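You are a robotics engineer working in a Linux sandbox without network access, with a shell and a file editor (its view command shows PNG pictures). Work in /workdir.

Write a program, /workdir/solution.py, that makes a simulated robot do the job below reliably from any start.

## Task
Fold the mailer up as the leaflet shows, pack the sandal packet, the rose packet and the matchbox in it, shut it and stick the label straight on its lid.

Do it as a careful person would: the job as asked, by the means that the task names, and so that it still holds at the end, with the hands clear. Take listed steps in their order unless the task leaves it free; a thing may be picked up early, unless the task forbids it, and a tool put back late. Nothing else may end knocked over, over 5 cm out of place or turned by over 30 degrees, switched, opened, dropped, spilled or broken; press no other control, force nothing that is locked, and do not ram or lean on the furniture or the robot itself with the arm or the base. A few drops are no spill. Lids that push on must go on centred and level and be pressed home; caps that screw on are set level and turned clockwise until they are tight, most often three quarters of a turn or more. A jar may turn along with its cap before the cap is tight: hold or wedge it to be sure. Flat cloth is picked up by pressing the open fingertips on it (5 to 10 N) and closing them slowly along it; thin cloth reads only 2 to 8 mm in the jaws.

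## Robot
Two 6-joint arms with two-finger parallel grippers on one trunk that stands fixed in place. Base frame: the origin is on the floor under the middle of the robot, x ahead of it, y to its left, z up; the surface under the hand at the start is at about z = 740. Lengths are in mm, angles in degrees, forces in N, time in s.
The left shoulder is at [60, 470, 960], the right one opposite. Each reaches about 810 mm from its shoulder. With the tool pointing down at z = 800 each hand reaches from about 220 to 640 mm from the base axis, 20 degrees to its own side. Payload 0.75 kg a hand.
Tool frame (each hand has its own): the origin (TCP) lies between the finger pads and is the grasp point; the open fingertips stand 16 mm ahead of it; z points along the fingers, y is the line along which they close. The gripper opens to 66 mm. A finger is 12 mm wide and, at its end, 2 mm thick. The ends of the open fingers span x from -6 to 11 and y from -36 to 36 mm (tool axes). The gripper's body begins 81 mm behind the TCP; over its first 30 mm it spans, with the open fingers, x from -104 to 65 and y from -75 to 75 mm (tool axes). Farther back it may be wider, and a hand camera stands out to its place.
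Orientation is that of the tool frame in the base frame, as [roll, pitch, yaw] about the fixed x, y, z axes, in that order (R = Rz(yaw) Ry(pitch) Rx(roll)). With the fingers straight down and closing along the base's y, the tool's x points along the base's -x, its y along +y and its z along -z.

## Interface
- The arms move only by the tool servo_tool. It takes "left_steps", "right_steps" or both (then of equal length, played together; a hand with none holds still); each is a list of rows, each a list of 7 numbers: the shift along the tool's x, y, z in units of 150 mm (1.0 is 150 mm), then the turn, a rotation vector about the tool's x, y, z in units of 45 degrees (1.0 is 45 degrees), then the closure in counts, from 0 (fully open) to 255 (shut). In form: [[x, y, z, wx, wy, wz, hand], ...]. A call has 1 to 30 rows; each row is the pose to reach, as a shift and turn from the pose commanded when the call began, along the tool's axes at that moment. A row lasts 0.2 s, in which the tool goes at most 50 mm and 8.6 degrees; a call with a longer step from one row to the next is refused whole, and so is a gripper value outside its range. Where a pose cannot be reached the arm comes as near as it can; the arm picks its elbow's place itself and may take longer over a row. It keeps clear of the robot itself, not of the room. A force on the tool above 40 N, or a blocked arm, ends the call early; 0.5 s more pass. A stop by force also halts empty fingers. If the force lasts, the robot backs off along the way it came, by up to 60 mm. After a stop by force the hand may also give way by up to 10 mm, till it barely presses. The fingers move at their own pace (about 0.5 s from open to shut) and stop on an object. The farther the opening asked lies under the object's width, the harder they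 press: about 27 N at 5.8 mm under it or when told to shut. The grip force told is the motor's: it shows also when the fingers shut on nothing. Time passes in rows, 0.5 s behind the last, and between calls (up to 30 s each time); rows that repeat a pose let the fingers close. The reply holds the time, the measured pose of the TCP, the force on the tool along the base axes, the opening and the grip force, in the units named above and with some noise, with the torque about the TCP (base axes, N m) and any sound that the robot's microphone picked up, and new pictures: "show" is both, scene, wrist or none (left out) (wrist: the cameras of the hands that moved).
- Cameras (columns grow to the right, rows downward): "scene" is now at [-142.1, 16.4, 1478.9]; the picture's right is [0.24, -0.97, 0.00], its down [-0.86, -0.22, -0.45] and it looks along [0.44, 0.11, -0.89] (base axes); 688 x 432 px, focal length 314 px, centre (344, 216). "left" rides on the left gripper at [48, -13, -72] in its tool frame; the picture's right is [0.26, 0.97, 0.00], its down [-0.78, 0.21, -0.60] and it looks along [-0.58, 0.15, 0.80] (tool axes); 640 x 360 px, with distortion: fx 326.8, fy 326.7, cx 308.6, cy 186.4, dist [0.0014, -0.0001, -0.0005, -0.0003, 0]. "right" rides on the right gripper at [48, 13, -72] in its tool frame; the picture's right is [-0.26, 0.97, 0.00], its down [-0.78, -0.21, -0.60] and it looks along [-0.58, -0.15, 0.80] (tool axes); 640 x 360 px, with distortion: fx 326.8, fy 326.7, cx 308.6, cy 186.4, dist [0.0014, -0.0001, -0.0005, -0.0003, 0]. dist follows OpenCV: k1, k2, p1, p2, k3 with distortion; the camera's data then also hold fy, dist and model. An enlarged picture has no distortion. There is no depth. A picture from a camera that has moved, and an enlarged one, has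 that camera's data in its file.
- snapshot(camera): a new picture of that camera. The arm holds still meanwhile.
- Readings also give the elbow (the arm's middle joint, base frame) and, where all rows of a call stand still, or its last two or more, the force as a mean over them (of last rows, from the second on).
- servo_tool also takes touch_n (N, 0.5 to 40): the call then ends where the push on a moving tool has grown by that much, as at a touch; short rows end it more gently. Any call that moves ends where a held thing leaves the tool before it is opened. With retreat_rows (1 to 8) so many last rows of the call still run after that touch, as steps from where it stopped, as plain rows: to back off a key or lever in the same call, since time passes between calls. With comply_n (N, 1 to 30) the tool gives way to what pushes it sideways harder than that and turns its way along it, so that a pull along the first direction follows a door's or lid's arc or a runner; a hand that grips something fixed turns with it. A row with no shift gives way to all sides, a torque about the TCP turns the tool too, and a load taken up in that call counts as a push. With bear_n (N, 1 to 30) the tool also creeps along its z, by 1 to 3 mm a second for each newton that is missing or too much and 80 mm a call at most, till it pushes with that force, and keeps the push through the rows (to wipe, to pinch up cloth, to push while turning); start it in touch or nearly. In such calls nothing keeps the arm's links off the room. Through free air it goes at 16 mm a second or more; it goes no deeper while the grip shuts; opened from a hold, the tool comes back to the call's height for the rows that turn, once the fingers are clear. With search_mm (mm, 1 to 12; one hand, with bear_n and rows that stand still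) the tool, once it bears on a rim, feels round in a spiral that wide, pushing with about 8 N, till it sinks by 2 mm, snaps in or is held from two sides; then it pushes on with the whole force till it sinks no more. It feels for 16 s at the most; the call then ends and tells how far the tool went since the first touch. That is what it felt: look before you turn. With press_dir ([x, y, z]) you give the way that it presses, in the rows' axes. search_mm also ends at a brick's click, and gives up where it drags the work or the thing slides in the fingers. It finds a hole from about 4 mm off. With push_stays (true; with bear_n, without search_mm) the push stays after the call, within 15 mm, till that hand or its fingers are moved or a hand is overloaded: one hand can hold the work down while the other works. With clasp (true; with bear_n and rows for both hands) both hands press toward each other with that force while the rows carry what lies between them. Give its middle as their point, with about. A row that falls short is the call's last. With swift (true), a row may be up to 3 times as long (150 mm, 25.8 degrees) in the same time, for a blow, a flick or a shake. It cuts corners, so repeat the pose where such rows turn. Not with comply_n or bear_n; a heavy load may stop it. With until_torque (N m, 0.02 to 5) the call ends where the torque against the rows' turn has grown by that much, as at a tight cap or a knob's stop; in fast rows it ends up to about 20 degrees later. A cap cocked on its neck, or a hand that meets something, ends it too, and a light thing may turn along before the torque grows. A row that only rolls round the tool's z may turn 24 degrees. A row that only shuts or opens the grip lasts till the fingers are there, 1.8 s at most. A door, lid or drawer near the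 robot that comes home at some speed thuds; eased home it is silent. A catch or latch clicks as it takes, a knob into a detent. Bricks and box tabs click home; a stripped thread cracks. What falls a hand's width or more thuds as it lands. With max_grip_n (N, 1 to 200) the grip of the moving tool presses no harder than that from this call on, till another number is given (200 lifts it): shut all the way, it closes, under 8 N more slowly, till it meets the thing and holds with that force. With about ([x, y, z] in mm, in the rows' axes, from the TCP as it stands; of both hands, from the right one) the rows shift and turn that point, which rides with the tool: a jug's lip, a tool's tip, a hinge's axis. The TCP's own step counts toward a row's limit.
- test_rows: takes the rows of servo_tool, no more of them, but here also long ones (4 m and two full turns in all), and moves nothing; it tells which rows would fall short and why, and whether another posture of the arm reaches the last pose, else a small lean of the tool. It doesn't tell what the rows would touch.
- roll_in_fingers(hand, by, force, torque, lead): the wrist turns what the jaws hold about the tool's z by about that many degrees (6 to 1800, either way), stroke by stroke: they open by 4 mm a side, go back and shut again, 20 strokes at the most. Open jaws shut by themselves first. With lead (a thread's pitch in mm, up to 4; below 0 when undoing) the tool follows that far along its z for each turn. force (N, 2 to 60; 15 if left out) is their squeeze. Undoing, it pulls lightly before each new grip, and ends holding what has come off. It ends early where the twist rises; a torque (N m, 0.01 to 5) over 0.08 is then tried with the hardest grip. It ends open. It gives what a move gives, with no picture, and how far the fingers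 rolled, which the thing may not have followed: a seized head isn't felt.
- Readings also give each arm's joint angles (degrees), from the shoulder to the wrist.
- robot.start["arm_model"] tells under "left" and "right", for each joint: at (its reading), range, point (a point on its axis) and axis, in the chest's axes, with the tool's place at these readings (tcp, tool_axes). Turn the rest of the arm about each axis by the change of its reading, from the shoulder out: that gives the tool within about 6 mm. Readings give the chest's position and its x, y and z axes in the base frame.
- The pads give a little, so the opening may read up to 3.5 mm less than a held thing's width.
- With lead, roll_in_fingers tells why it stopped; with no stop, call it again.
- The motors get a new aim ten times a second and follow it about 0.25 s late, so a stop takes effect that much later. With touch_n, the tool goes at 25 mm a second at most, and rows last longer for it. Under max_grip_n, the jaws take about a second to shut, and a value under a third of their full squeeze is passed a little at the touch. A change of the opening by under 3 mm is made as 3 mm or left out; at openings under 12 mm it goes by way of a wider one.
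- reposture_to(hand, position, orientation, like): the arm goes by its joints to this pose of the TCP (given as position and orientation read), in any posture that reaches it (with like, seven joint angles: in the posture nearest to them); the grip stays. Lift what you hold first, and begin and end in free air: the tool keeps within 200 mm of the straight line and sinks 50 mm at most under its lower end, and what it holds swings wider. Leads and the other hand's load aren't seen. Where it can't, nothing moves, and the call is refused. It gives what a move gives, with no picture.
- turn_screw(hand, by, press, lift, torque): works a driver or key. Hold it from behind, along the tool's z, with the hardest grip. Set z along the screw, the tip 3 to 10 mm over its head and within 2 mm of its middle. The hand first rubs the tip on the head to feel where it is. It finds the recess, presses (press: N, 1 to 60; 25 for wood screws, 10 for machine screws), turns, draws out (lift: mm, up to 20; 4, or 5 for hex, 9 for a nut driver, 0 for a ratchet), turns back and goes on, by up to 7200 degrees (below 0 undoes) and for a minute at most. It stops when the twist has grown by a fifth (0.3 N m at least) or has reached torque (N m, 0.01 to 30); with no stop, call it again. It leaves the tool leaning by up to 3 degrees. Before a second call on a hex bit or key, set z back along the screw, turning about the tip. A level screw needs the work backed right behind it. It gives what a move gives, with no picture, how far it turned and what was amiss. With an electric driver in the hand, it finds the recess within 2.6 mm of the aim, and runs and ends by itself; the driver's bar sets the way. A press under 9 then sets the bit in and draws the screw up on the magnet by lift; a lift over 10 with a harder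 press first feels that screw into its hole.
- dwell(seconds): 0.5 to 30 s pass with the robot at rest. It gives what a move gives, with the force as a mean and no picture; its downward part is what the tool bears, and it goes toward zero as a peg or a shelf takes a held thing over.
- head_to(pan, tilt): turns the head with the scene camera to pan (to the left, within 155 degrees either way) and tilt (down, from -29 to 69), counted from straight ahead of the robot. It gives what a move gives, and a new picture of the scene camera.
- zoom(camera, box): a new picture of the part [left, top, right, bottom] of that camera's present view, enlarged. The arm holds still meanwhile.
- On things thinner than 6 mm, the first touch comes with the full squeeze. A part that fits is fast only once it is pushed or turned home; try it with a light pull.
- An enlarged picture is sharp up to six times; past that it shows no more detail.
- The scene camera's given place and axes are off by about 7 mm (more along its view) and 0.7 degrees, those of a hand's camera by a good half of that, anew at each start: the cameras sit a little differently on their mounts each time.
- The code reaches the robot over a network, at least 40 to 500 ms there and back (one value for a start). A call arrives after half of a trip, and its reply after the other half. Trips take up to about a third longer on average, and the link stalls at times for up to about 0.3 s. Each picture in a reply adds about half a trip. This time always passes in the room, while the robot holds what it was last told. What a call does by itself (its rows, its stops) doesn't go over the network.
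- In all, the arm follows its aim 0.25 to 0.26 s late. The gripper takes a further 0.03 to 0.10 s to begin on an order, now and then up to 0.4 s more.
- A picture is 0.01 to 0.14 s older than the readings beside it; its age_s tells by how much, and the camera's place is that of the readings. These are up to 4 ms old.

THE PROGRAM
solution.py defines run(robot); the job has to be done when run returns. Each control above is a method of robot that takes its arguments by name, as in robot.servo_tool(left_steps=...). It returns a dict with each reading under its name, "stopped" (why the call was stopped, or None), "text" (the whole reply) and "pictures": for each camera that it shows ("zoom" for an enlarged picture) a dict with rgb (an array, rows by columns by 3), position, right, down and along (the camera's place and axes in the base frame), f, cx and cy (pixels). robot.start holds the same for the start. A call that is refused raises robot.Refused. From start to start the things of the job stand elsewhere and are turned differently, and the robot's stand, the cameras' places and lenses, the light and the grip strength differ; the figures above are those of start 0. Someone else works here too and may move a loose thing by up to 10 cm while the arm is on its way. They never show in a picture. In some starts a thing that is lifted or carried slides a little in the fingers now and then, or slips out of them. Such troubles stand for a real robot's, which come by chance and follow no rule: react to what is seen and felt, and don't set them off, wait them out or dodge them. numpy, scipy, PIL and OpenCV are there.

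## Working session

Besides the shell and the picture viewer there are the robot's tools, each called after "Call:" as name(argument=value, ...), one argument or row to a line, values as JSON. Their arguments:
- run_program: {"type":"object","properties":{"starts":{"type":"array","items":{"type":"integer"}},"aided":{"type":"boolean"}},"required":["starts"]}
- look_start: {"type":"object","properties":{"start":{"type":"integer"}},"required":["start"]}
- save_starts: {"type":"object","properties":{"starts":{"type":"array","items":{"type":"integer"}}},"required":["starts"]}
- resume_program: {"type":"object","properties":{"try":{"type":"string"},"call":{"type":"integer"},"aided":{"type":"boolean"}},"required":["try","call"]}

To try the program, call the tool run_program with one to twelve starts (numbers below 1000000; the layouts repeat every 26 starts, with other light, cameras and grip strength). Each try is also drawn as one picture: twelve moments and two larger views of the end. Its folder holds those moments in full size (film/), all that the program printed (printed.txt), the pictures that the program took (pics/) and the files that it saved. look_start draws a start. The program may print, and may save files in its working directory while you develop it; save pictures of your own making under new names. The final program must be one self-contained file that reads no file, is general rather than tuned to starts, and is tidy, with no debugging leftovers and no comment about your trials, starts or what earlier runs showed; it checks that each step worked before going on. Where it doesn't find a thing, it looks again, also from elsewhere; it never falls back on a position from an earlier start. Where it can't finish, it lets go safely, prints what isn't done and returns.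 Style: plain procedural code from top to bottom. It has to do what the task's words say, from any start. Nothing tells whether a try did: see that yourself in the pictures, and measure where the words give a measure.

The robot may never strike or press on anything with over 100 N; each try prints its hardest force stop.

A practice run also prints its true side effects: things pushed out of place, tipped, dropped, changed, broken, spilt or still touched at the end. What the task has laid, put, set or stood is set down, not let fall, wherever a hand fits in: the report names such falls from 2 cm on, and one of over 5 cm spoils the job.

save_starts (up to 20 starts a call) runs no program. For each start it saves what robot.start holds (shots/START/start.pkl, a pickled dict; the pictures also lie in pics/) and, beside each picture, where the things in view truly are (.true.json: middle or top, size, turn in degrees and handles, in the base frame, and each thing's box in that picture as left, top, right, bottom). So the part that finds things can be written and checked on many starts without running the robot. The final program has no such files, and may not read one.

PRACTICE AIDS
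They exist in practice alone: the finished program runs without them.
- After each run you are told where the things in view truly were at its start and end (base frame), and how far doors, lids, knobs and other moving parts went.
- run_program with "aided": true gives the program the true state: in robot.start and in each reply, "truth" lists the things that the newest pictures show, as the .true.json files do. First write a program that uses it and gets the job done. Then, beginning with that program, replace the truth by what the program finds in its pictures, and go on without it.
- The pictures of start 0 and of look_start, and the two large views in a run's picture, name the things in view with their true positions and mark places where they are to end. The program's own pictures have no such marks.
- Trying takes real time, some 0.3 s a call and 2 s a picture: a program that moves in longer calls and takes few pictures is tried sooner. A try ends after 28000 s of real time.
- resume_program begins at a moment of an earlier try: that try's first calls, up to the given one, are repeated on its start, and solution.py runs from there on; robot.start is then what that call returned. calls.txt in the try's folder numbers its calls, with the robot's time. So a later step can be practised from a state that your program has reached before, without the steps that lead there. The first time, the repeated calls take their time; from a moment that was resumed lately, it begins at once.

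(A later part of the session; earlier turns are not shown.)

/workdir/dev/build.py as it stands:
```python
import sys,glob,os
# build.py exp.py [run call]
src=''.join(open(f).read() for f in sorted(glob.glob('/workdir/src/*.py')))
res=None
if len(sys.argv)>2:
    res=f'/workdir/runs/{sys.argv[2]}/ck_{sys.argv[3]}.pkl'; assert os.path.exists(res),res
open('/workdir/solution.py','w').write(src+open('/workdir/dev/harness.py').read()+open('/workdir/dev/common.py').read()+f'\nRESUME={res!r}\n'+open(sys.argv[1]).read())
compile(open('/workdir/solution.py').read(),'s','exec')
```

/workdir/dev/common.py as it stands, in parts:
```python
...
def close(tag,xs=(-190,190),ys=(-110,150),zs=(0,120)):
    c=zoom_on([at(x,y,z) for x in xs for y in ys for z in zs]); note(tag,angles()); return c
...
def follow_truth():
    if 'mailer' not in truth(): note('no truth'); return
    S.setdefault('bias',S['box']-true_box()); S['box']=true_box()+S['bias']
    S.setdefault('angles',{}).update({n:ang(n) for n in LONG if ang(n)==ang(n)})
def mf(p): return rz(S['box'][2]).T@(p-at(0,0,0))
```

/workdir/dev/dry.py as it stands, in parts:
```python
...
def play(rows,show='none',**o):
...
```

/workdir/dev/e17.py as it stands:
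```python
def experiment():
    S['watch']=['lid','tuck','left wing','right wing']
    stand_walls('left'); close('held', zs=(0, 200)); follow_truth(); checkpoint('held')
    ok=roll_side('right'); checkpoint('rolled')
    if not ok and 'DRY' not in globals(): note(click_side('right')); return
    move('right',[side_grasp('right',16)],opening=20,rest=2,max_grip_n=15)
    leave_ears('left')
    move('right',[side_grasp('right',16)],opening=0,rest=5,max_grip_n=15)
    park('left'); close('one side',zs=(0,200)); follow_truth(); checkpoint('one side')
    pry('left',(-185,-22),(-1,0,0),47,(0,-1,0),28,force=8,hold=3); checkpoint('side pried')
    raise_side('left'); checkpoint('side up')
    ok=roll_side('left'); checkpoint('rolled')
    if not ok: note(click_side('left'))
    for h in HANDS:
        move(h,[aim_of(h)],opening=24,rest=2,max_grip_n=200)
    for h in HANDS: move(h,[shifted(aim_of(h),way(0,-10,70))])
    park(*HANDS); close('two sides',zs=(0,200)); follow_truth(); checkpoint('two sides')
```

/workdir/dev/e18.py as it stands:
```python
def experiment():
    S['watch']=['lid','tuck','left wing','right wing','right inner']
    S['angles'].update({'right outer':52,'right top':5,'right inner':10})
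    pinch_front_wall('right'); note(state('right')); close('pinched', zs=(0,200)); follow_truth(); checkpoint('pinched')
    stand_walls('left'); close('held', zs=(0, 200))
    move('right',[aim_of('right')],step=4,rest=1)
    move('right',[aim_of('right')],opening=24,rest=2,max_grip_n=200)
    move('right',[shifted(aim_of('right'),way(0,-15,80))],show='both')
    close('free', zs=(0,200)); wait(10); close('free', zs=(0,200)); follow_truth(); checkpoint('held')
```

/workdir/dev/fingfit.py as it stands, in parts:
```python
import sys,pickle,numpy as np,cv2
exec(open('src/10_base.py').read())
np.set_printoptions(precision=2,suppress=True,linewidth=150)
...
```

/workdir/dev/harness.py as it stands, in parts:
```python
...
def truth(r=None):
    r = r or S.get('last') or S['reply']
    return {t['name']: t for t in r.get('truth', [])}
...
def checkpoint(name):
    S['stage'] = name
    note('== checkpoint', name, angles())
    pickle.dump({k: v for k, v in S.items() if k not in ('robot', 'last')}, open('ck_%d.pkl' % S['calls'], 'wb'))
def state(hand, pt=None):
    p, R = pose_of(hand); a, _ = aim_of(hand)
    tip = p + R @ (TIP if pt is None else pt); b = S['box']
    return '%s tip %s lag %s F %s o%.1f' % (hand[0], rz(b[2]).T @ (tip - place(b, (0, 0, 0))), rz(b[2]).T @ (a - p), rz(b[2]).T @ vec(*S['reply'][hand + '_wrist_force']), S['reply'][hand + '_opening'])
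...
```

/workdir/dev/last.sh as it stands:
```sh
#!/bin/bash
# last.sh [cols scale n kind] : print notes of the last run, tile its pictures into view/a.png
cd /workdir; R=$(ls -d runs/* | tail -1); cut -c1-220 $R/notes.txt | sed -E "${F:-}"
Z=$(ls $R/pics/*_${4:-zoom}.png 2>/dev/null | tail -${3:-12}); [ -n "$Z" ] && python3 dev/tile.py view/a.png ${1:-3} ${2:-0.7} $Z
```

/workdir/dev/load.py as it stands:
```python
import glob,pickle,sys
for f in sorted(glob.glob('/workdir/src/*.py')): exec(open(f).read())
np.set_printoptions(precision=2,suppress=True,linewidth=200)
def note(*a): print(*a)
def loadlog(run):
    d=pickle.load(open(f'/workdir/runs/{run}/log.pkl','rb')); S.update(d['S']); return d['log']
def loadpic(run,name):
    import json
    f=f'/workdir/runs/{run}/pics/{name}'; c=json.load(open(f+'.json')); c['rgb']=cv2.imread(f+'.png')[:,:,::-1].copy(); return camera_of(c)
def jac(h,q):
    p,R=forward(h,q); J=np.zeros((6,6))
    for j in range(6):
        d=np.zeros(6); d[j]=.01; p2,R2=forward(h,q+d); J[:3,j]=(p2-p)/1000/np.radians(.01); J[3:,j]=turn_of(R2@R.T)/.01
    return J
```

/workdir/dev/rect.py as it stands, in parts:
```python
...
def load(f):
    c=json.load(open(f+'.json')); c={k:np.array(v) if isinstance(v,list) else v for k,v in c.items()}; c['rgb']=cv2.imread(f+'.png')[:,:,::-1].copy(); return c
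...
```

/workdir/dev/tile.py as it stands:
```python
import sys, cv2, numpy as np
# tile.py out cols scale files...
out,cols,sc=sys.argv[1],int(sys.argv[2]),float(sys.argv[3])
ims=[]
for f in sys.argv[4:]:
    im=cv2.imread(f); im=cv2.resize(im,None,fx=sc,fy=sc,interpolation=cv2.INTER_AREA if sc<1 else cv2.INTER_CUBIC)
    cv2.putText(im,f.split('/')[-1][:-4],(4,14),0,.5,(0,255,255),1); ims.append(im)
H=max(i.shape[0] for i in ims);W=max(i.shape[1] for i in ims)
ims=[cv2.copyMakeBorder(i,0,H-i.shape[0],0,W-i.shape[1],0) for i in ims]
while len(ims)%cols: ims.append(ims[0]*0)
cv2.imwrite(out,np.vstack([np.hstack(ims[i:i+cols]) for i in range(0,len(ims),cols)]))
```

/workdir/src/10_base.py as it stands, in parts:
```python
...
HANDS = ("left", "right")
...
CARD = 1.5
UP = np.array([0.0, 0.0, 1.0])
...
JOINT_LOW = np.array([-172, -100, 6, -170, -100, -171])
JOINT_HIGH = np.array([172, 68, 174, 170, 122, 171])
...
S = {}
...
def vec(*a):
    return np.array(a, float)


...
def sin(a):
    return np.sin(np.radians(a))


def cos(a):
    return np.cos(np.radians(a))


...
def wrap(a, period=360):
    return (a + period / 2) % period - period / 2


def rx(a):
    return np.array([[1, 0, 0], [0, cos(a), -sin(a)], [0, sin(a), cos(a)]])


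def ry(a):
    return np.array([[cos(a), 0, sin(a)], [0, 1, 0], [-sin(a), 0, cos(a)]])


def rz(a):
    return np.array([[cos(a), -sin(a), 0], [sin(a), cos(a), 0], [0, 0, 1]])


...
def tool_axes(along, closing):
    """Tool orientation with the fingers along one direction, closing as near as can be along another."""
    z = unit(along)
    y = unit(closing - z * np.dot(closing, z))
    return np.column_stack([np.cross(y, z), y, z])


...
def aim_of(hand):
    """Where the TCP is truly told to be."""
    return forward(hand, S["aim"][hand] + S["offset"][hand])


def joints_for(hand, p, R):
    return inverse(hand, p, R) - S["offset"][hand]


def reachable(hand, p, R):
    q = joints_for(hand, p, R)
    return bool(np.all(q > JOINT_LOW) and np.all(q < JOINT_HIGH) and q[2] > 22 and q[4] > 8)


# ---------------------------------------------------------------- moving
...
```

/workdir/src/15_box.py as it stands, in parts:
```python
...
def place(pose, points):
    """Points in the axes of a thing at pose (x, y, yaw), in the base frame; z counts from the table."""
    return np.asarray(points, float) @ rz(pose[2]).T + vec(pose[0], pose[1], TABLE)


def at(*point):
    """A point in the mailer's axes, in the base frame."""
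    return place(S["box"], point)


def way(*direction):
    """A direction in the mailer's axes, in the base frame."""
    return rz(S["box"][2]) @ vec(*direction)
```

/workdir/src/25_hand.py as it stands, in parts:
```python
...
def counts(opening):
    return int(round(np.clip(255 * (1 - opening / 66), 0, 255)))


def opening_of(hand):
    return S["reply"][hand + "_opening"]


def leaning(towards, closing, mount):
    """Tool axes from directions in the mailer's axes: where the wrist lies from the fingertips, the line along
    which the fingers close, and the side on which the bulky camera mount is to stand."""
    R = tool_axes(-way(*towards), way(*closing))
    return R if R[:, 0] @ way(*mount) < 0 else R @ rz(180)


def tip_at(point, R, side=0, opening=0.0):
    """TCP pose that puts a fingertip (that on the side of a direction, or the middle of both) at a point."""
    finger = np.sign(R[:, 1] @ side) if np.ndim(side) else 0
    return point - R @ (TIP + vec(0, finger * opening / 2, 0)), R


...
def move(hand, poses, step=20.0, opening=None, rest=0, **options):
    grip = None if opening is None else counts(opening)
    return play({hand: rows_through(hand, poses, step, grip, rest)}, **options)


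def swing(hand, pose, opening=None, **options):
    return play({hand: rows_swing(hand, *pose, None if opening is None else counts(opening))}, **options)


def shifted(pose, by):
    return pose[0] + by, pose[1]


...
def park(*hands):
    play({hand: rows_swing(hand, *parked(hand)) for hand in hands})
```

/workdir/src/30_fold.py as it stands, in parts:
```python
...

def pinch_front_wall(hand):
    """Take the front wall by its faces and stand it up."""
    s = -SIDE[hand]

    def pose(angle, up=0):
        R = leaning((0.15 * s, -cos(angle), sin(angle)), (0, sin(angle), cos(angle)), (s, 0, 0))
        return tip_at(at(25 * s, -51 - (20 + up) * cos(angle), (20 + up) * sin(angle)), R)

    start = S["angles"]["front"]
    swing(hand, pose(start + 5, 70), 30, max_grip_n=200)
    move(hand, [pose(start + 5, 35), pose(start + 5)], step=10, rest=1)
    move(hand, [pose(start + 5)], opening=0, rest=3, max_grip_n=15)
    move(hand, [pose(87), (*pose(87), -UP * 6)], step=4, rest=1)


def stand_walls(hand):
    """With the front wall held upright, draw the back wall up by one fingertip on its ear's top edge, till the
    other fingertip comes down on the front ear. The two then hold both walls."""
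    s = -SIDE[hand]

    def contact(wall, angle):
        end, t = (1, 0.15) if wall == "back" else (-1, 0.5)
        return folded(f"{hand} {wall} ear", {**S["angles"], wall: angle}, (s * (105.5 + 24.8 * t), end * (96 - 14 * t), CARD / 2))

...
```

```bash
cd /workdir && cat > /tmp/t.py <<'E'
exec(open('/workdir/dev/load.py').read())
S['box']=vec(350,-15,-90); S['offset']={h:np.zeros(6) for h in HANDS}
for mount in (1,-1):
  for lean in (0,0.15,0.3,0.6,-0.15,-0.3):
    for angle in (78,87):
        R = leaning((lean, -cos(angle), sin(angle)), (0, sin(angle), cos(angle)), (mount, 0, 0))
        print(mount,lean,angle,joints_for('right',*tip_at(at(35,-53,20),R)).round())
E
python3 /tmp/t.py; python3 -c "
import pickle;d=pickle.load(open('/workdir/shots/0/start.pkl','rb'));print(d['arm_model']['right'])"
```

```text
1 0 78 [ 65.  37.  93. -15.  46. 165.]
1 0 87 [ 62.  39.  88.  -3.  52. 154.]
1 0.15 78 [ 63.  33. 101. -12.  33. 162.]
1 0.15 87 [ 60.  35.  96.   3.  40. 147.]
1 0.3 78 [ 61.  31. 107.  -6.  21. 155.]
1 0.3 87 [ 58.  33. 103.  13.  29. 136.]
1 0.6 78 [ 57.  30. 117.  82.   8.  64.]
1 0.6 87 [ 53.  31. 113.  62.  18.  86.]
1 -0.15 78 [ 67.  42.  84. -17.  59. 167.]
1 -0.15 87 [ 63.  44.  79.  -7.  64. 157.]
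1 -0.3 78 [ 68.  47.  74. -18.  71. 168.]
1 -0.3 87 [ 65.  49.  69. -10.  76. 159.]
-1 0 78 [ 66.  38.  91. -15.  47. -15.]
-1 0 87 [ 62.  40.  87.  -3.  52. -26.]
-1 0.15 78 [ 64.  34.  99. -12.  34. -18.]
-1 0.15 87 [ 60.  36.  95.   3.  40. -32.]
-1 0.3 78 [ 62.  31. 106.  -6.  22. -25.]
-1 0.3 87 [ 58.  33. 102.  13.  30. -43.]
-1 0.6 78 [  57.   30.  116.   76.    7. -110.]
-1 0.6 87 [ 54.  31. 112.  59.  18. -91.]
-1 -0.15 78 [ 67.  43.  82. -17.  60. -13.]
-1 -0.15 87 [ 64.  45.  77.  -7.  64. -23.]
-1 -0.3 78 [ 68.  48.  72. -18.  72. -13.]
-1 -0.3 87 [ 65.  50.  67. -10.  76. -21.]
{'at': [40.22, 6.08, 0.0, 92.9, 0.16, 81.84, 39.94], 'range': [[-175.0, 175.0], [-104.0, 70.0], [0.0, 0.0], [2.0, 178.0], [-175.0, 175.0], [-105.0, 126.0], [-175.0, 175.0]], 'point': [[60.0, -470.0, -48.1], [60.0, -470.0, 0.0], [60.0, -470.0, 0.0], [129.5, -411.3, 292.0], [280.3, -283.7, 260.8], [355.7, -219.9, 245.2], [354.4, -220.6, 140.5]], 'axis': [[0.0, 0.0, 1.0], [-0.6458, 0.7635, 0.0], [0.0, 0.0, 0.0], [-0.6458, 0.7635, 0.0], [0.7542, 0.6379, -0.156], [-0.6454, 0.7638, 0.0028], [-0.0127, -0.007, -0.9999]], 'slides': [False, False, False, False, False, False, False], 'tcp': [353.3, -221.3, 45.5], 'tool_axes': [[-0.9999, -0.0037, 0.0119], [-0.0038, 1.0, -0.007], [-0.0119, -0.007, -0.9999]]}
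```

```bash
cd /workdir && python3 - <<'E'
s=open('src/30_fold.py').read()
a=s.index('    def pose(angle, up=0):'); b=s.index('def stand_walls')
s=s[:a]+'''    R = leaning((0.15 * s, -cos(87), 1), (0, 1, 0), (s, 0, 0))

    def pose(angle, z=20):
        return tip_at(at(25 * s, -51 - 30 * cos(angle), z), R)

    start = S["angles"]["front"]
    swing(hand, pose(start, 95), 34, max_grip_n=200)
    move(hand, [pose(start, 60), pose(start)], step=10, rest=1)
    move(hand, [pose(88)], opening=0, rest=5, max_grip_n=15)
    move(hand, [(*pose(88), -UP * 6)], step=4, rest=1)


'''+s[b:]
open('src/30_fold.py','w').write(s)
E
sed -i "s/^    pinch_front_wall/    park('left'); pinch_front_wall/" dev/e18.py
python3 dev/build.py dev/e18.py 039_start13 154 && python3 dev/dry.py
```

```text
dry run done
```

Call:
resume_program(
  try="039_start13",
  call=154,
  aided=true,
)

```text
start 13: the program ran to its end; ended at 469 s after 19 calls; force stops 0; side effects: order left front ear is still touched; order left back ear is still touched; picture: runs/044_start13/film.png
truly, at the start (base frame, mm): mailer middle [345.0, -61.0, 741.0], turned -97.0 degrees; sandal packet middle [479.0, -261.0, 751.0], turned 126.0 degrees; mailer inside top [349.0, -62.0, 742.0], turned -97.0 degrees; rose packet middle [578.0, -277.0, 751.0], turned -85.0 degrees; matchbox middle [311.0, -288.0, 748.0], turned -100.0 degrees; label middle [575.0, 231.0, 815.0], turned -82.0 degrees; mailer right inner wall middle [326.0, -222.0, 741.0], turned to 0.0 degrees (shut 90.0, open 0.0); mailer right wall top middle [329.0, -197.0, 741.0], turned to -0.0 degrees (shut 90.0, open 0.0); mailer right outer wall middle [332.0, -170.0, 741.0], turned to -0.0 degrees (shut 90.0,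 open 0.0); mailer right back ear middle [405.0, -174.0, 741.0], turned to 0.0 degrees (shut 90.0, open 0.0); green pot middle [330.0, -360.0, 762.0], turned -90.0 degrees; mailer right front ear middle [260.0, -157.0, 741.0], turned to -0.0 degrees (shut 90.0, open 0.0); mailer right lid wing middle [483.0, -173.0, 741.0], turned to 0.0 degrees (shut 90.0, open 0.0); mailer back wall middle [419.0, -70.0, 741.0], turned to -0.0 degrees (shut 90.0, open 0.0); mailer front wall middle [271.0, -52.0, 741.0], turned to 0.0 degrees (shut 90.0, open 0.0); mailer left front ear middle [284.0, 52.0, 741.0], turned to -0.0 degrees (shut 90.0, open 0.0)
truly, at the end (base frame, mm): mailer middle [351.0, -26.0, 741.0], turned -95.0 degrees; sandal packet middle [479.0, -261.0, 751.0], turned 126.0 degrees; mailer inside top [355.0, -27.0, 742.0], turned -95.0 degrees; rose packet middle [578.0, -277.0, 751.0], turned -85.0 degrees; matchbox middle [311.0, -288.0, 748.0], turned -100.0 degrees; label middle [575.0, 231.0, 815.0], turned -82.0 degrees; mailer left back ear middle [390.0, 56.0, 765.0], turned to 83.3 degrees (shut 90.0, open 0.0); mailer left front ear middle [329.0, 61.0, 765.0], turned to 85.3 degrees (shut 90.0, open 0.0); mailer left outer wall middle [362.0, 83.0, 741.0], turned to 0.2 degrees (shut 90.0, open 0.0); mailer left lid wing middle [417.0, 63.0, 841.0], turned to 0.0 degrees (shut 90.0, open 0.0); mailer left wall top middle [364.0, 109.0, 741.0], turned to 0.0 degrees (shut 90.0, open 0.0); mailer left inner wall middle [367.0, 135.0, 741.0], turned to -0.0 degrees (shut 90.0, open 0.0); mailer front wall middle [299.0, -21.0, 765.0], turned to 85.9 degrees (shut 90.0, open 0.0); mailer back wall middle [404.0, -31.0, 765.0], turned to 86.3 degrees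 (shut 90.0, open 0.0); mailer lid middle [408.0, -32.0, 839.0], turned to 0.2 degrees (shut 90.0, open 0.0); mailer right front ear middle [312.0, -109.0, 765.0], turned to 84.3 degrees (shut 90.0, open 0.0)
truly, parts that move: mailer right inner wall turns from 90 (shut) to 0 (open) degrees: 0 at the start, 0 to 12.9 on the way, 12.9 at the end; mailer right wall top turns from 90 (shut) to 0 (open) degrees: -0 at the start, -0 to 1.3 on the way, 1.3 at the end; mailer right outer wall turns from 90 (shut) to 0 (open) degrees: -0 at the start, -0 to 52.5 on the way, 51.7 at the end; mailer right back ear turns from 90 (shut) to 0 (open) degrees: 0 at the start, 0 to 87.4 on the way, 87.3 at the end; mailer right front ear turns from 90 (shut) to 0 (open) degrees: -0 at the start, -0 to 84.8 on the way, 84.3 at the end; mailer right lid wing turns from 90 (shut) to 0 (open) degrees: 0 at the start, 0 to 0.1 on the way, 0.1 at the end; mailer back wall turns from 90 (shut) to 0 (open) degrees: -0 at the start, -0 to 86.3 on the way, 86.3 at the end; mailer front wall turns from 90 (shut) to 0 (open) degrees: 0 at the start, 0 to 87 on the way, 85.9 at the end
```

```bash
cd /workdir && dev/last.sh 3 0.66 6 left
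```

```text
[159] r tip [ 25.9 -49.7  20.6] lag [-0.9 -2.3 -0.6] F [-3.1  1.5 10.3] o1.3
[160] pinched [351, -26, 741] y-96 t0 F=86 B=61 eLF=85 eRF=84 eLB=88 eRB=87 oL=0 oR=52 tR=1 iR=13
[160] == checkpoint pinched [351, -26, 741] y-96 t0 F=86 B=61 eLF=85 eRF=84 eLB=88 eRB=87 oL=0 oR=52 tR=1 iR=13
[163] l tip [-85.   23.7  48.1] lag [-0.3  2.7  0.5] F [-0.3 -1.   9.1] o43.0 [351, -26, 741] y-96 t0 F=86 eLF=85 eRF=84 eLB=88 oL=0 oR=52 tL=0 tR=1 iL=0 wL=0
[164] l tip [-86.   12.9  45.8] lag [0.7 1.2 0.8] F [ 6.5  7.6 -1.2] o42.9 [351, -26, 741] y-96 t0 F=86 eLF=85 eRF=84 eLB=85 eRB=87 oL=0 oR=52 tL=0 tR=1 iL=0 wL=0
[165] l tip [-87.3   4.4  42.1] lag [2.  0.8 1. ] F [ 7.6  7.  -0.4] o42.9 [351, -26, 741] y-96 t0 F=86 eLF=85 eRF=84 eLB=83 eRB=87 oL=0 oR=52 tL=0 tR=1 iL=0 wL=0
[166] l tip [-86.8   3.6  41.5] lag [1.5 0.7 1.2] F [-4.  -3.1 11.2] o41.8 [351, -26, 741] y-96 t0 F=86 eLF=85 eRF=84 eLB=83 eRB=87 oL=0 oR=52 tL=0 tR=1 iL=0 wL=0
[167] held [351, -26, 741] y-96 t0 F=86 eLF=85 eRF=84 eLB=83 eRB=87 oL=0 oR=52 tL=0 tR=1 iL=0 wL=0
[171] free [351, -26, 741] y-95 t0 F=86 B=86 eLF=85 eRF=84 eLB=83 oL=0 tL=0 iL=0 lid=0 wL=0
[173] free [351, -26, 741] y-95 t0 F=86 B=86 eLF=85 eRF=84 eLB=83 oL=0 tL=0 iL=0 lid=0 wL=0
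[173] == checkpoint held [351, -26, 741] y-95 t0 F=86 B=86 eLF=85 eRF=84 eLB=83 oL=0 tL=0 iL=0 lid=0 wL=0
```

View /workdir/view/a.png

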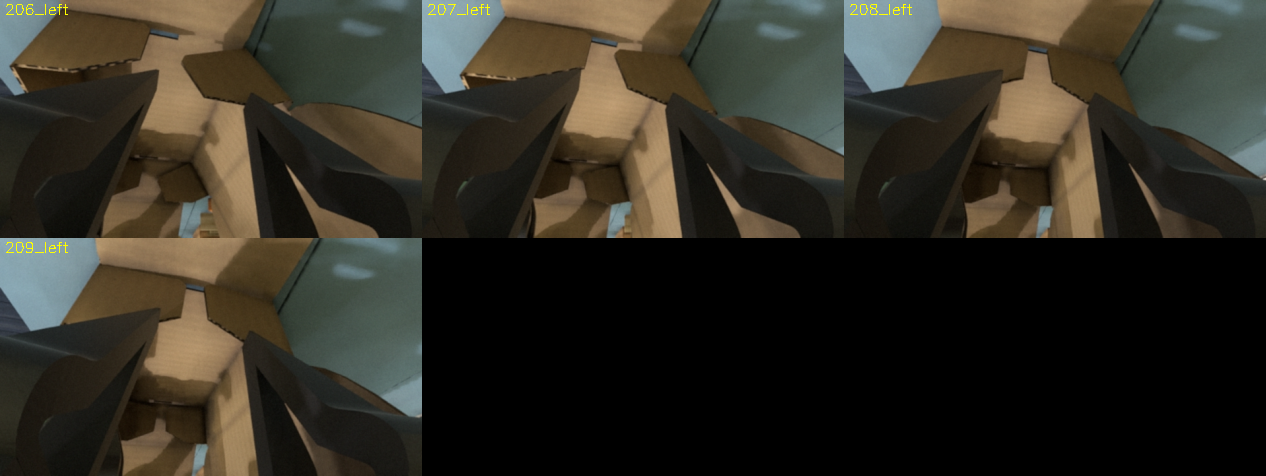

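```bash
cd /workdir
python3 - <<'E'
s=open('/workdir/dev/e17.py').read()
s=s.replace("    stand_walls('left'); close('held', zs=(0, 200)); follow_truth(); checkpoint('held')\n","    move('right',[shifted(aim_of('right'),way(70,-10,40))])\n")
open('/workdir/dev/e17.py','w').write(s)
E
python3 dev/build.py dev/e17.py 044_start13 173 && python3 dev/dry.py
```

```text
roll_side:880<experiment:5 hands 7.8 d405 bar
leave_ears:915<experiment:8 left left wing -6.2 bar
pry:704<experiment:11 left feeder -16.0 finger
pry:705<experiment:11 left feeder -16.0 finger
pry:706<experiment:11 left feeder -14.4 finger
pry:708<experiment:11 left feeder -9.7 finger
pry:715<experiment:11 left feeder -8.1 finger
raise_side:802<experiment:12 left feeder 0.7 finger
raise_side:803<experiment:12 left feeder -17.1 bar
raise_side:803<experiment:12 left feeder2 -17.1 bar
raise_side:805<experiment:12 left feeder -17.6 bar
raise_side:805<experiment:12 left feeder2 -17.4 bar
roll_side:877<experiment:13 left feeder -9.0 finger
roll_side:878<experiment:13 left feeder -9.0 finger
roll_side:880<experiment:13 hands -0.5 bar bar
dry run done
```

Call:
resume_program(
  try="044_start13",
  call=173,
  aided=true,
)

```text
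start 13: the program ran to its end; ended at 598 s after 48 calls; force stops 0; side effects: none; picture: runs/045_start13/film.png
truly, at the start (base frame, mm): mailer middle [345.0, -61.0, 741.0], turned -97.0 degrees; sandal packet middle [479.0, -261.0, 751.0], turned 126.0 degrees; mailer inside top [349.0, -62.0, 742.0], turned -97.0 degrees; rose packet middle [578.0, -277.0, 751.0], turned -85.0 degrees; matchbox middle [311.0, -288.0, 748.0], turned -100.0 degrees; label middle [575.0, 231.0, 815.0], turned -82.0 degrees; mailer right inner wall middle [326.0, -222.0, 741.0], turned to 0.0 degrees (shut 90.0, open 0.0); mailer right wall top middle [329.0, -197.0, 741.0], turned to -0.0 degrees (shut 90.0, open 0.0); mailer right outer wall middle [332.0, -170.0, 741.0], turned to -0.0 degrees (shut 90.0, open 0.0); mailer right back ear middle [405.0, -174.0, 741.0], turned to 0.0 degrees (shut 90.0, open 0.0); green pot middle [330.0, -360.0, 762.0], turned -90.0 degrees; mailer right front ear middle [260.0, -157.0, 741.0], turned to -0.0 degrees (shut 90.0, open 0.0); mailer right lid wing middle [483.0, -173.0, 741.0], turned to 0.0 degrees (shut 90.0, open 0.0); mailer back wall middle [419.0, -70.0, 741.0], turned to -0.0 degrees (shut 90.0, open 0.0); mailer front wall middle [271.0, -52.0, 741.0], turned to 0.0 degrees (shut 90.0, open 0.0); mailer left front ear middle [284.0, 52.0, 741.0], turned to -0.0 degrees (shut 90.0, open 0.0)
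truly, at the end (base frame, mm): mailer middle [353.0, -23.0, 741.0], turned -95.0 degrees; sandal packet middle [479.0, -261.0, 751.0], turned 126.0 degrees; mailer inside top [357.0, -23.0, 742.0], turned -95.0 degrees; rose packet middle [578.0, -277.0, 751.0], turned -85.0 degrees; matchbox middle [311.0, -288.0, 748.0], turned -100.0 degrees; label middle [575.0, 231.0, 815.0], turned -82.0 degrees; purple pot middle [330.0, -436.0, 762.0], turned -90.0 degrees; green pot middle [330.0, -360.0, 762.0], turned -90.0 degrees; red pot middle [330.0, -512.0, 762.0], turned -90.0 degrees; yellow pot middle [330.0, -588.0, 762.0], turned -90.0 degrees; short divider middle [515.0, -431.0, 761.0], turned 0.0 degrees; short divider middle [515.0, -395.0, 761.0], turned 0.0 degrees; long divider middle [515.0, -359.0, 761.0], turned 0.0 degrees; mailer right lid wing middle [397.0, -122.0, 841.0], turned to 0.1 degrees (shut 90.0, open 0.0); gift box middle [515.0, -590.0, 777.0], turned -90.0 degrees; mailer right wall top middle [345.0, -106.0, 789.0], turned to 87.2 degrees (shut 90.0, open 0.0)
truly, parts that move: mailer right inner wall turns from 90 (shut) to 0 (open) degrees: 0 at the start, 0 to 99.7 on the way, 91.9 at the end; mailer right wall top turns from 90 (shut) to 0 (open) degrees: -0 at the start, -0 to 88 on the way, 87.2 at the end; mailer right outer wall turns from 90 (shut) to 0 (open) degrees: -0 at the start, -0 to 90.5 on the way, 89.4 at the end; mailer right back ear turns from 90 (shut) to 0 (open) degrees: 0 at the start, 0 to 90 on the way, 89.4 at the end; mailer right front ear turns from 90 (shut) to 0 (open) degrees: -0 at the start, -0 to 90.1 on the way, 89.4 at the end; mailer right lid wing turns from 90 (shut) to 0 (open) degrees: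 0 at the start, 0 to 0.1 on the way, 0.1 at the end; mailer back wall turns from 90 (shut) to 0 (open) degrees: -0 at the start, -0 to 87.6 on the way, 87.6 at the end; mailer front wall turns from 90 (shut) to 0 (open) degrees: 0 at the start, 0 to 87.9 on the way, 87.9 at the end
```

```bash
cd /workdir && dev/last.sh 3 0.6 6 zoom
```

```text
[178] r tip [81.7 -4.1 73. ] lag [-1.5  1.   0.4] F [10.1 -3.9  1.9] o43.8 [351, -27, 741] y-96 t0 eLF=86 eRF=90 eLB=84 oL=0 oR=90 tL=0 tR=24 iR=31 wL=0 wR=0
[179]   !! stopped in row 29 (right hand): the held thing left the tool; the commanded pose is now the measured one
[180] r tip [83.6 -0.3 17.2] lag [0.1 0.1 0. ] F [ 0.2 -0.3 -0.4] o8.3 [352, -26, 741] y-95 t0 eLF=86 eRF=89 eLB=85 eRB=89 oL=1 oR=90 tL=0 tR=81 iR=98 wL=0
[181] r tip [83.7 -1.2 17. ] lag [-0.4 -1.8 -1. ] F [ 8.2 -3.   2.3] o6.2 [351, -26, 741] y-96 t0 eLF=86 eRF=89 eLB=84 eRB=89 oL=1 oR=90 tL=0 tR=82 iR=99 wL=0
[182]   sound heard click
[182] r tip [83.3  0.3 11.7] lag [-0.1 -3.2 -4.7] F [ 4.9 -2.3  7.8] o6.2 [351, -26, 741] y-96 t0 eLF=86 eRF=90 eLB=84 eRB=90 oL=1 oR=90 tL=0 tR=87 iR=93 wL=0
[182] == checkpoint rolled [351, -26, 741] y-96 t0 eLF=86 eRF=90 eLB=84 eRB=90 oL=1 oR=90 tL=0 tR=87 iR=93 wL=0
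[188] one side [352, -23, 742] y-95 t0 F=88 B=87 eLF=85 eRF=89 eRB=89 oR=90 tR=87 iR=94 lid=0 wR=0
[188] == checkpoint one side [352, -23, 742] y-95 t0 F=88 B=87 eLF=85 eRF=89 eRB=89 oR=90 tR=87 iR=94 lid=0 wR=0
[193] pry 50.5 49.4 47.0 7.2 [351, -22, 743] y-95 t1 eLF=104 eRF=89 eLB=86 eRB=89 oL=1 oR=90 tL=6 tR=86 iL=26 iR=94
[197] == checkpoint side pried [351, -23, 744] y-95 t1 F=88 eLF=85 eRF=89 eRB=89 oR=90 tL=1 tR=87 iL=10 iR=94 wR=0
[200] l tip [-139.8  -26.3   30.3] lag [-2.  -0.3 -2.3] F [-1.2 -1.  -7.4] o65.9
[201] side [353, -24, 744] y-95 t1 eLF=85 eRF=89 eLB=86 eRB=89 oL=6 oR=90 tL=6 tR=86 iL=19 iR=94
[202] l tip [-113.7  -26.7   60.6] lag [-1.1  0.2 -2.5] F [-1.6 -1.3 -7.1] o65.9
[203] side [353, -23, 745] y-95 t0 eLF=85 eRF=89 eLB=86 eRB=89 oL=25 oR=90 tL=13 tR=87 iL=27 iR=94
[204] l tip [-78.2 -26.9  62.6] lag [ 0.4  0.3 -2.5] F [-7.3 -5.   0.5] o65.8
[205] side [353, -23, 745] y-95 t1 eLF=87 eRF=89 eLB=87 eRB=89 oL=65 oR=90 tL=3 tR=87 iL=13 iR=94
[206] l tip [-54.8 -26.7  54.7] lag [ 1.   0.2 -2.7] F [-9.7 -5.6  2.1] o65.9
[207] side [353, -24, 745] y-95 t1 eLF=90 eRF=89 eLB=90 eRB=89 oL=90 oR=90 tL=1 tR=87 iL=12 iR=94
[209] == checkpoint side up [352, -23, 746] y-95 t0 F=88 eRF=89 eRB=89 oR=90 tL=1 tR=87 iL=12 iR=94 wL=0 wR=0
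[212] l tip [-81.9  -3.   73.9] lag [ 1.8 -0.  -0.4] F [-10.1  -5.9   1.2] o43.4 [354, -23, 746] y-96 t0 eLF=90 eLB=90 oL=90 oR=90 tL=30 tR=88 iL=30 iR=93 wL=0 wR=0
[213]   !! stopped in row 29 (left hand): the held thing left the tool; the commanded pose is now the measured one
[213] l tip [-84.6  -0.9  17.6] lag [0. 0. 0.] F [-3.8 -3.  -0.8] o8.0 [353, -21, 745] y-96 t1 eLF=89 eRF=89 eLB=89 oL=89 oR=90 tL=83 tR=87 iL=96 iR=94 wR=0
[214] l tip [-84.   -1.6  17.5] lag [ 0.8 -1.4 -1.4] F [-4.6 -1.7  2.4] o6.2 [352, -22, 746] y-95 t1 eLF=90 eRF=89 eLB=90 oL=90 oR=90 tL=85 tR=87 iL=96 iR=93 wR=0
[215]   sound heard click
[215] l tip [-82.3  -0.4  12.4] lag [-0.9 -2.6 -5.4] F [-8.9 -5.7  8.5] o6.4 [353, -24, 744] y-95 t2 eLF=90 eRF=89 eLB=90 oL=90 oR=90 tL=87 tR=87 iL=93 iR=94 wR=0
[215] == checkpoint rolled [353, -24, 744] y-95 t2 eLF=90 eRF=89 eLB=90 oL=90 oR=90 tL=87 tR=87 iL=93 iR=94 wR=0
[221] two sides [353, -23, 741] y-95 t0 tR=87 wR=0
[221] == checkpoint two sides [353, -23, 741] y-95 t0 tR=87 wR=0
```

View /workdir/view/a.png

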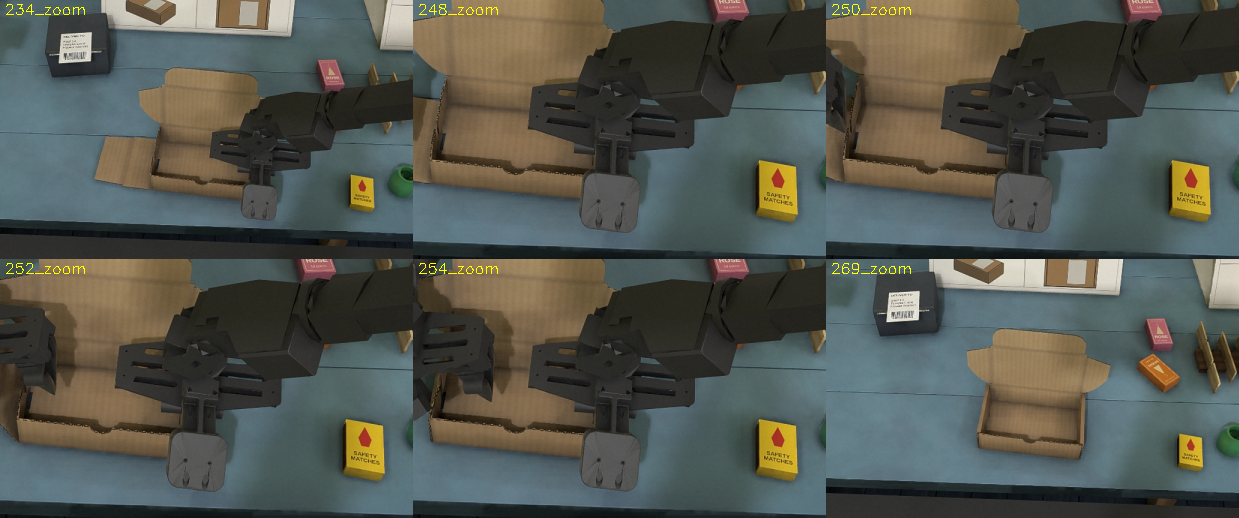

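```bash
cd /workdir
python3 - <<'E'
import json,glob,numpy as np
for s in range(26):
    T={}
    for f in sorted(glob.glob(f'shots/{s}/pics/*.true.json'))+sorted(glob.glob(f'shots/{s}/*.true.json')):
        d=json.load(open(f)); d=d if isinstance(d,list) else d.get('things',d)
        for t in d: T.setdefault(t['name'],t)
    def f(n):
        t=T.get(n)
        if not t: return '      ?       '
        c=t.get('centre') or t.get('top'); return '%4d %4d %4d'%(c[0],c[1],t['yaw'])+('^' if n!='label' and n!='mailer' and c[2]>(751.4 if 'pack' in n else 749.4) else ' ')
    def r(n):
        t=T.get(n); return '%3d'%np.hypot(t['centre'][0]-60,t['centre'][1]+470) if t else '  ?'
    print('%2d'%s,f('mailer'),'|',*[f(n)+r(n)+' |' for n in ('sandal packet','rose packet','matchbox')],f('label'))
print(T['sandal packet'],T['label'],T.keys())
E
```

```text
 0  388  -16  -81  |  306 -178  137^381 |  537 -114 -162^595 |  643 -188   65 647 |  423  334  -70 
 1  351   -5  -79  |  302 -263  172 318 |  577 -246  127 563 |  412 -234   70 423 |  487  286  -90 
 2  366  -54  -87  |  540 -158  -65^572 |  653 -235 -170 637 |  364 -218  -77^394 |  405  278  -60 
 3  392   21  -67  |  364 -253   87 373 |  384 -176  101 437 |  561 -167 -162 585 |  497  280 -115 
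 4  314  -67  -91  |  472 -190   -9^498 |  578 -178   37 594 |  307 -228  164^345 |  390  281 -100 
 5  343   91 -120  |  479 -108  119^553 |  387 -233  -77 403 |  577  -73  -25 651 |  464  267  -53 
 6  382   90   20  |  494  -81  177 582 |  574 -190   76 585 |  570   10 -131 700 |  451  284  -86 
 7  372   41 -100  |  483 -224 -105 489 |  542 -129  152 590 |  354 -236    0 375 |  436  347 -108 
 8  361  -50  -79  |  467 -224  -68^475 |  339 -234  -78^365 |  556 -241   75 546 |  392  276  -85 
 9  399  142  -82  |  310 -178 -123 384 |  558 -181 -111 575 |  427 -143  -55 491 |  577  327  -78 
10  299  -30  -98  |  283 -205  -24^346 |  452 -231  -25 459 |  447 -134 -178^512 |  328  343  -84 
11  335  -21  -87  |  312 -226   90^350 |  556 -267 -161 535 |  446 -226 -148 456 |  460  257  -60 
12  312   28  -87  |  412 -249  112 415 |  581 -121  -92 627 |  523 -226    5 523 |  427  208  -62 
13  345  -61  -97  |  479 -261  126 468 |  578 -277  -85 552 |  311 -288 -100 310 |  575  231  -82 
14  415  103  -64  |  559  -76 -147 635 |  451 -138   48 512 |  628 -171  -71 641 |  472  377  -85 
15  345  -67  -83  |  293 -270   75 307 |  572 -287  156 543 |  617 -169  -15 633 |  476  267 -113 
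16  355   -1  -90  |  400 -175   66^450 |  493 -201   85 509 |  536 -114 -117^594 |  435  296  -66 
17  365   45 -108  |  401 -292 -110 384 |  527 -187  -82 546 |  507 -274  158 488 |  520  212  -70 
18  375    5  -97  |  611 -150 -151 637 |  499 -248  -91 491 |  535 -180  167 556 |  558  251  -70 
19  345   42 -100  |  566 -199 -134 574 |  373 -222  -84 399 |  458 -123  130^528 |  515  259  -92 
20  372   30  -71  |  525 -155   57 561 |  367 -259 -143 372 |  569 -264   27 549 |  536  237  -58 
21  370  -58 -113  |  301 -259 -174^320 |  573 -302 -129 539 |  449 -275  -99 435 |  450  303 -121 
22  369  -80  -60  |  448 -285  -29^429 |  610 -262   65 588 |  585 -174 -148 602 |  485  236  -65 
23  340  -29  -73  |  526 -180 -156 548 |  399 -293   88 382 |  606 -294 -179 573 |  432  255  -75 
24  342   25 -106  |  346 -201    8 392 |  484 -230   -3 487 |  591 -184 -176 603 |  455  322 -103 
25  285  -38  -95  |  535 -177 -136 558 |  392 -228 -119 410 |  534 -264  166 516 |  436  224  -72 
{'name': 'sandal packet', 'centre': [535.0, -177.0, 751.0], 'size': [38.0, 70.0, 22.0], 'yaw': -136.0, 'tilt': 0, 'foot_top_z': [740.0, 762.0]} {'name': 'label', 'centre': [436.0, 224.0, 815.0], 'size': [60.0, 80.0, 0.0], 'yaw': -72.0, 'tilt': 0, 'foot_top_z': [815.0, 816.0], 'box': [426, 100, 507, 180]} dict_keys(['mailer', 'sandal packet', 'mailer inside', 'rose packet', 'matchbox', 'label', 'mailer left back ear', 'mailer left outer wall', 'mailer left wall top', 'mailer left inner wall', 'mailer left lid wing', 'mailer back wall', 'mailer left front ear', 'mailer lid', 'mailer front wall', 'long divider'])
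```

```bash
cd /workdir && cat > src/40_pack.py <<'E'


# ---------------------------------------------------------------- the goods

GOODS = {"sandal packet": (38, 70, 22), "rose packet": (38, 70, 22), "matchbox": (37, 56, 17)}
BERTHS = {"sandal packet": -39, "rose packet": 39, "matchbox": 0}
GENTLE = 9


def good_grasp(pose, hold, height=0.0):
    """TCP pose that holds a good across its width. hold is (half turns, lean along it, lean across it)."""
    flip, lean, sideways = hold
    R = rz(pose[2] + 180 * flip) @ ry(sideways) @ rx(lean) @ tool_axes(-UP, vec(-1, 0, 0))
    return tip_at(place(pose, (0, 0, height + 7.5 + 10 * abs(sin(sideways)))), R)


def pick(name, pose, hold):
    width = GOODS[name][0]
    swing("right", good_grasp(pose, hold, 75), width + 18, max_grip_n=200)
    move("right", [good_grasp(pose, hold, 25), good_grasp(pose, hold)], step=10, rest=2)
    move("right", [good_grasp(pose, hold)], opening=0, rest=6, max_grip_n=GENTLE)
    note(name, state("right"), S["reply"]["right_grasp_force"])
    move("right", [good_grasp(pose, hold, 10), good_grasp(pose, hold, 64)], step=12)
    return holds(name)


def holds(name):
    return abs(opening_of("right") - GOODS[name][0]) < 6


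def berth(x):
    return vec(*at(x, 4, 0)[:2], S["box"][2])


def pack(name, pose):
    hold = next((flip, lean, 0) for lean in (15, 20, 25) for flip in (0, 1)
                if all(reachable("right", *good_grasp(pose, (flip, lean, 0), z)) for z in (0, 75)))
    inside, goal = (0, *hold[1:]), berth(BERTHS[name])
    beside = good_grasp(vec(*at(230, -10, 0)[:2], S["box"][2]), inside, 70)
    swing("right", beside)
    pick(name, pose, hold)
    swing("right", beside)
    move("right", [good_grasp(berth(130), inside, 64), good_grasp(goal, inside, 64)], step=25, rest=1)
    move("right", [good_grasp(goal, inside, 12)], step=10)
    move("right", [good_grasp(goal, inside, CARD), (*good_grasp(goal, inside, CARD), -UP)], step=4, rest=2)
    note(name, state("right"))
    inward = way(-np.sign(BERTHS[name]) * 1.5, 0, 0)
    move("right", [shifted(good_grasp(goal, inside, CARD), inward)], opening=GOODS[name][0] + 5, rest=2, max_grip_n=200)
    move("right", [shifted(good_grasp(goal, inside, z), inward) for z in (20, 64)], step=12)


def spread_packets():
    """Part the two packets with the backs of the fingers, to make room between them."""
    hold = (0, 15, 0)
    move("right", [good_grasp(berth(0), hold, 64)], opening=10, rest=1)
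    move("right", [good_grasp(berth(0), hold, CARD)], step=10, rest=1)
    play({"right": [(S["aim"]["right"], counts(o), np.zeros(3)) for o in (20, 26, 32, 38, 42, 42, 42, 34, 34)]})
    move("right", [good_grasp(berth(0), hold, 64)], step=12)
E
cat >> dev/common.py <<'E'
def true_good(n):
    t=truth().get(n); 
    if not t: return None
    return vec(t['centre'][0],t['centre'][1],t['yaw'])+vec(*S['bias'][:2],0)
def goods_in_box():
    T=truth(); return {n[:4]:(mf(vec(*T[n]['centre']))+rz(S['box'][2]).T@vec(*S['bias'][:2],0)).round().tolist()+[round(wrap(T[n]['yaw']-S['box'][2],180)),T[n]['tilt']] for n in GOODS if n in T}
E
cat > dev/e19.py <<'E'
def experiment():
    S['watch']=['lid','tuck','left wing','right wing']; S['angles'].update(front=88,back=88)
    close('goods',xs=(-100,330),ys=(-110,280))
    P={n:true_good(n) for n in GOODS} if 'DRY' not in globals() else dict(zip(GOODS,(vec(479,-261,126),vec(578,-277,-85),vec(311,-288,-100))))
    for n in GOODS:
        if n=='matchbox': spread_packets()
        pack(n,P[n]); close(n); note(goods_in_box())
    move('right',[shifted(aim_of('right'),way(200,-10,20))],step=30); park('right'); close('packed',zs=(0,200)); follow_truth(); note(goods_in_box()); checkpoint('packed')
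E
python3 - <<'E'
exec(open('/workdir/dev/load.py').read())
exec(open('/workdir/src/40_pack.py').read())
p,R=good_grasp(vec(0,0,0),(0,15,0)); print(R.round(2))
E
python3 dev/build.py dev/e19.py 045_start13 221 && python3 dev/dry.py
```

```text
[[ 0.   -1.    0.  ]
 [-0.97  0.    0.26]
 [-0.26  0.   -0.97]]
pack:959<experiment:8 right tuck -13.4 d405
pack:960<experiment:8 right tuck -27.4 d405
pack:960<experiment:8 right lid -22.2 d405
pack:961<experiment:8 right lid -27.8 d405
pack:961<experiment:8 right tuck -27.6 d405
pack:964<experiment:8 right lid -27.8 d405
pack:964<experiment:8 right tuck -23.2 d405
pack:965<experiment:8 right lid -23.5 d405
pack:965<experiment:8 right tuck -27.5 d405
pack:956<experiment:8 right tuck -10.7 d405
spread_packets:971<experiment:7 right tuck -13.4 d405
spread_packets:972<experiment:7 right tuck -27.5 d405
spread_packets:972<experiment:7 right lid -27.8 d405
spread_packets:973<experiment:7 right lid -27.8 d405
spread_packets:973<experiment:7 right tuck -23.2 d405
spread_packets:974<experiment:7 right lid -22.3 d405
spread_packets:974<experiment:7 right tuck -27.5 d405
pick:936<pack:957<experiment:8 right pots -9.0 finger
pick:937<pack:957<experiment:8 right pots -9.0 finger
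pick:939<pack:957<experiment:8 right pots -5.5 finger
experiment:9 right tuck -10.4 d405
dry run done
```

```bash
cd /workdir && sed -i 's/tool_axes(-UP, vec(-1, 0, 0))/tool_axes(-UP, vec(1, 0, 0))/' src/40_pack.py && python3 dev/build.py dev/e19.py 045_start13 221 && python3 dev/dry.py
```

```text
pack:956<experiment:8 right tuck -2.1 cam
pick:936<pack:957<experiment:8 right pots -9.0 finger
pick:936<pack:957<experiment:8 right plate -14.5 d405
pick:937<pack:957<experiment:8 right pots -9.0 finger
pick:937<pack:957<experiment:8 right plate -14.5 d405
pick:939<pack:957<experiment:8 right pots -5.5 finger
pick:939<pack:957<experiment:8 right plate -7.2 d405
dry run done
```

```bash
cd /workdir && python3 - <<'E'
s=open('src/10_base.py').read()
s=s.replace('''    q = joints_for(hand, p, R)
    return bool(np.all(q > JOINT_LOW) and np.all(q < JOINT_HIGH) and q[2] > 22 and q[4] > 8)''','''    q = joints_for(hand, p, R)
    bulk = p + np.array([(-82, 0, -100), (0, 55, -95), (0, -55, -95), (50, 0, -78)]) @ R.T
    off_plate = np.hypot(np.maximum(bulk[:, 0] - 190, 0), np.maximum(bulk[:, 2] - 830, 0)).min() > 36
    return bool(np.all(q > JOINT_LOW + 3) and np.all(q < JOINT_HIGH - 3) and q[2] > 22 and q[4] > 8 and off_plate)''')
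open('src/10_base.py','w').write(s)
s=open('src/40_pack.py').read()
s=s.replace('''    swing("right", beside)
    pick''','''    move("right", [good_grasp(berth(130), inside, 70)], step=30) if aim_of("right")[0][1] > -200 else None
    swing("right", beside)
    pick''')
open('src/40_pack.py','w').write(s)
E
python3 dev/build.py dev/e19.py 045_start13 221 && python3 dev/dry.py
```

```text
pick:938<pack:960<experiment:8 right pots -9.0 finger
pick:939<pack:960<experiment:8 right pots -9.0 finger
pick:941<pack:960<experiment:8 right pots -5.5 finger
dry run done
```

Call:
resume_program(
  try="045_start13",
  call=221,
  aided=true,
)

```text
start 13: the program ran to its end; ended at 710 s after 46 calls; force stops 0; side effects: none; picture: runs/046_start13/film.png
truly, at the start (base frame, mm): mailer middle [345.0, -61.0, 741.0], turned -97.0 degrees; sandal packet middle [479.0, -261.0, 751.0], turned 126.0 degrees; mailer inside top [349.0, -62.0, 742.0], turned -97.0 degrees; rose packet middle [578.0, -277.0, 751.0], turned -85.0 degrees; matchbox middle [311.0, -288.0, 748.0], turned -100.0 degrees; label middle [575.0, 231.0, 815.0], turned -82.0 degrees; mailer right inner wall middle [326.0, -222.0, 741.0], turned to 0.0 degrees (shut 90.0, open 0.0); mailer right wall top middle [329.0, -197.0, 741.0], turned to -0.0 degrees (shut 90.0, open 0.0); mailer right outer wall middle [332.0, -170.0, 741.0], turned to -0.0 degrees (shut 90.0, open 0.0); mailer right back ear middle [405.0, -174.0, 741.0], turned to 0.0 degrees (shut 90.0, open 0.0); green pot middle [330.0, -360.0, 762.0], turned -90.0 degrees; mailer right front ear middle [260.0, -157.0, 741.0], turned to -0.0 degrees (shut 90.0, open 0.0); mailer right lid wing middle [483.0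, -173.0, 741.0], turned to 0.0 degrees (shut 90.0, open 0.0); mailer back wall middle [419.0, -70.0, 741.0], turned to -0.0 degrees (shut 90.0, open 0.0); mailer front wall middle [271.0, -52.0, 741.0], turned to 0.0 degrees (shut 90.0, open 0.0); mailer left front ear middle [284.0, 52.0, 741.0], turned to -0.0 degrees (shut 90.0, open 0.0)
truly, at the end (base frame, mm): mailer middle [350.0, -24.0, 741.0], turned -95.0 degrees; sandal packet middle [354.0, 26.0, 753.0], turned -99.0 degrees; mailer inside top [354.0, -24.0, 742.0], turned -95.0 degrees; rose packet middle [358.0, -74.0, 753.0], turned -87.0 degrees; matchbox middle [392.0, -267.0, 748.0], turned -102.0 degrees; label middle [575.0, 231.0, 815.0], turned -82.0 degrees; purple pot middle [330.0, -436.0, 762.0], turned -90.0 degrees; green pot middle [330.0, -360.0, 762.0], turned -90.0 degrees; red pot middle [330.0, -512.0, 762.0], turned -90.0 degrees; yellow pot middle [330.0, -588.0, 762.0], turned -90.0 degrees; short divider middle [515.0, -431.0, 761.0], turned 0.0 degrees; short divider middle [515.0, -395.0, 761.0], turned 0.0 degrees; long divider middle [515.0, -359.0, 761.0], turned 0.0 degrees; mailer right lid wing middle [394.0, -123.0, 841.0], turned to 0.1 degrees (shut 90.0, open 0.0); gift box middle [515.0, -590.0, 777.0], turned -90.0 degrees; mailer right wall top middle [343.0, -107.0, 789.0], turned to 87.2 degrees (shut 90.0, open 0.0)
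truly, parts that move: mailer right inner wall turns from 90 (shut) to 0 (open) degrees: 0 at the start, 0 to 99.7 on the way, 91.9 at the end; mailer right wall top turns from 90 (shut) to 0 (open) degrees: -0 at the start, -0 to 88 on the way, 87.2 at the end; mailer right outer wall turns from 90 (shut) to 0 (open) degrees: -0 at the start, -0 to 90.5 on the way, 89.4 at the end; mailer right back ear turns from 90 (shut) to 0 (open) degrees: 0 at the start, 0 to 90 on the way, 89.4 at the end; mailer right front ear turns from 90 (shut) to 0 (open) degrees: -0 at the start, -0 to 90.1 on the way, 89.4 at the end; mailer right lid wing turns from 90 (shut) to 0 (open) degrees: 0 at the start, 0 to 0.1 on the way, 0.1 at the end; mailer back wall turns from 90 (shut) to 0 (open) degrees: -0 at the start, -0 to 89.3 on the way, 89.3 at the end; mailer front wall turns from 90 (shut) to 0 (open) degrees: 0 at the start, 0 to 89.3 on the way, 89.3 at the end
```

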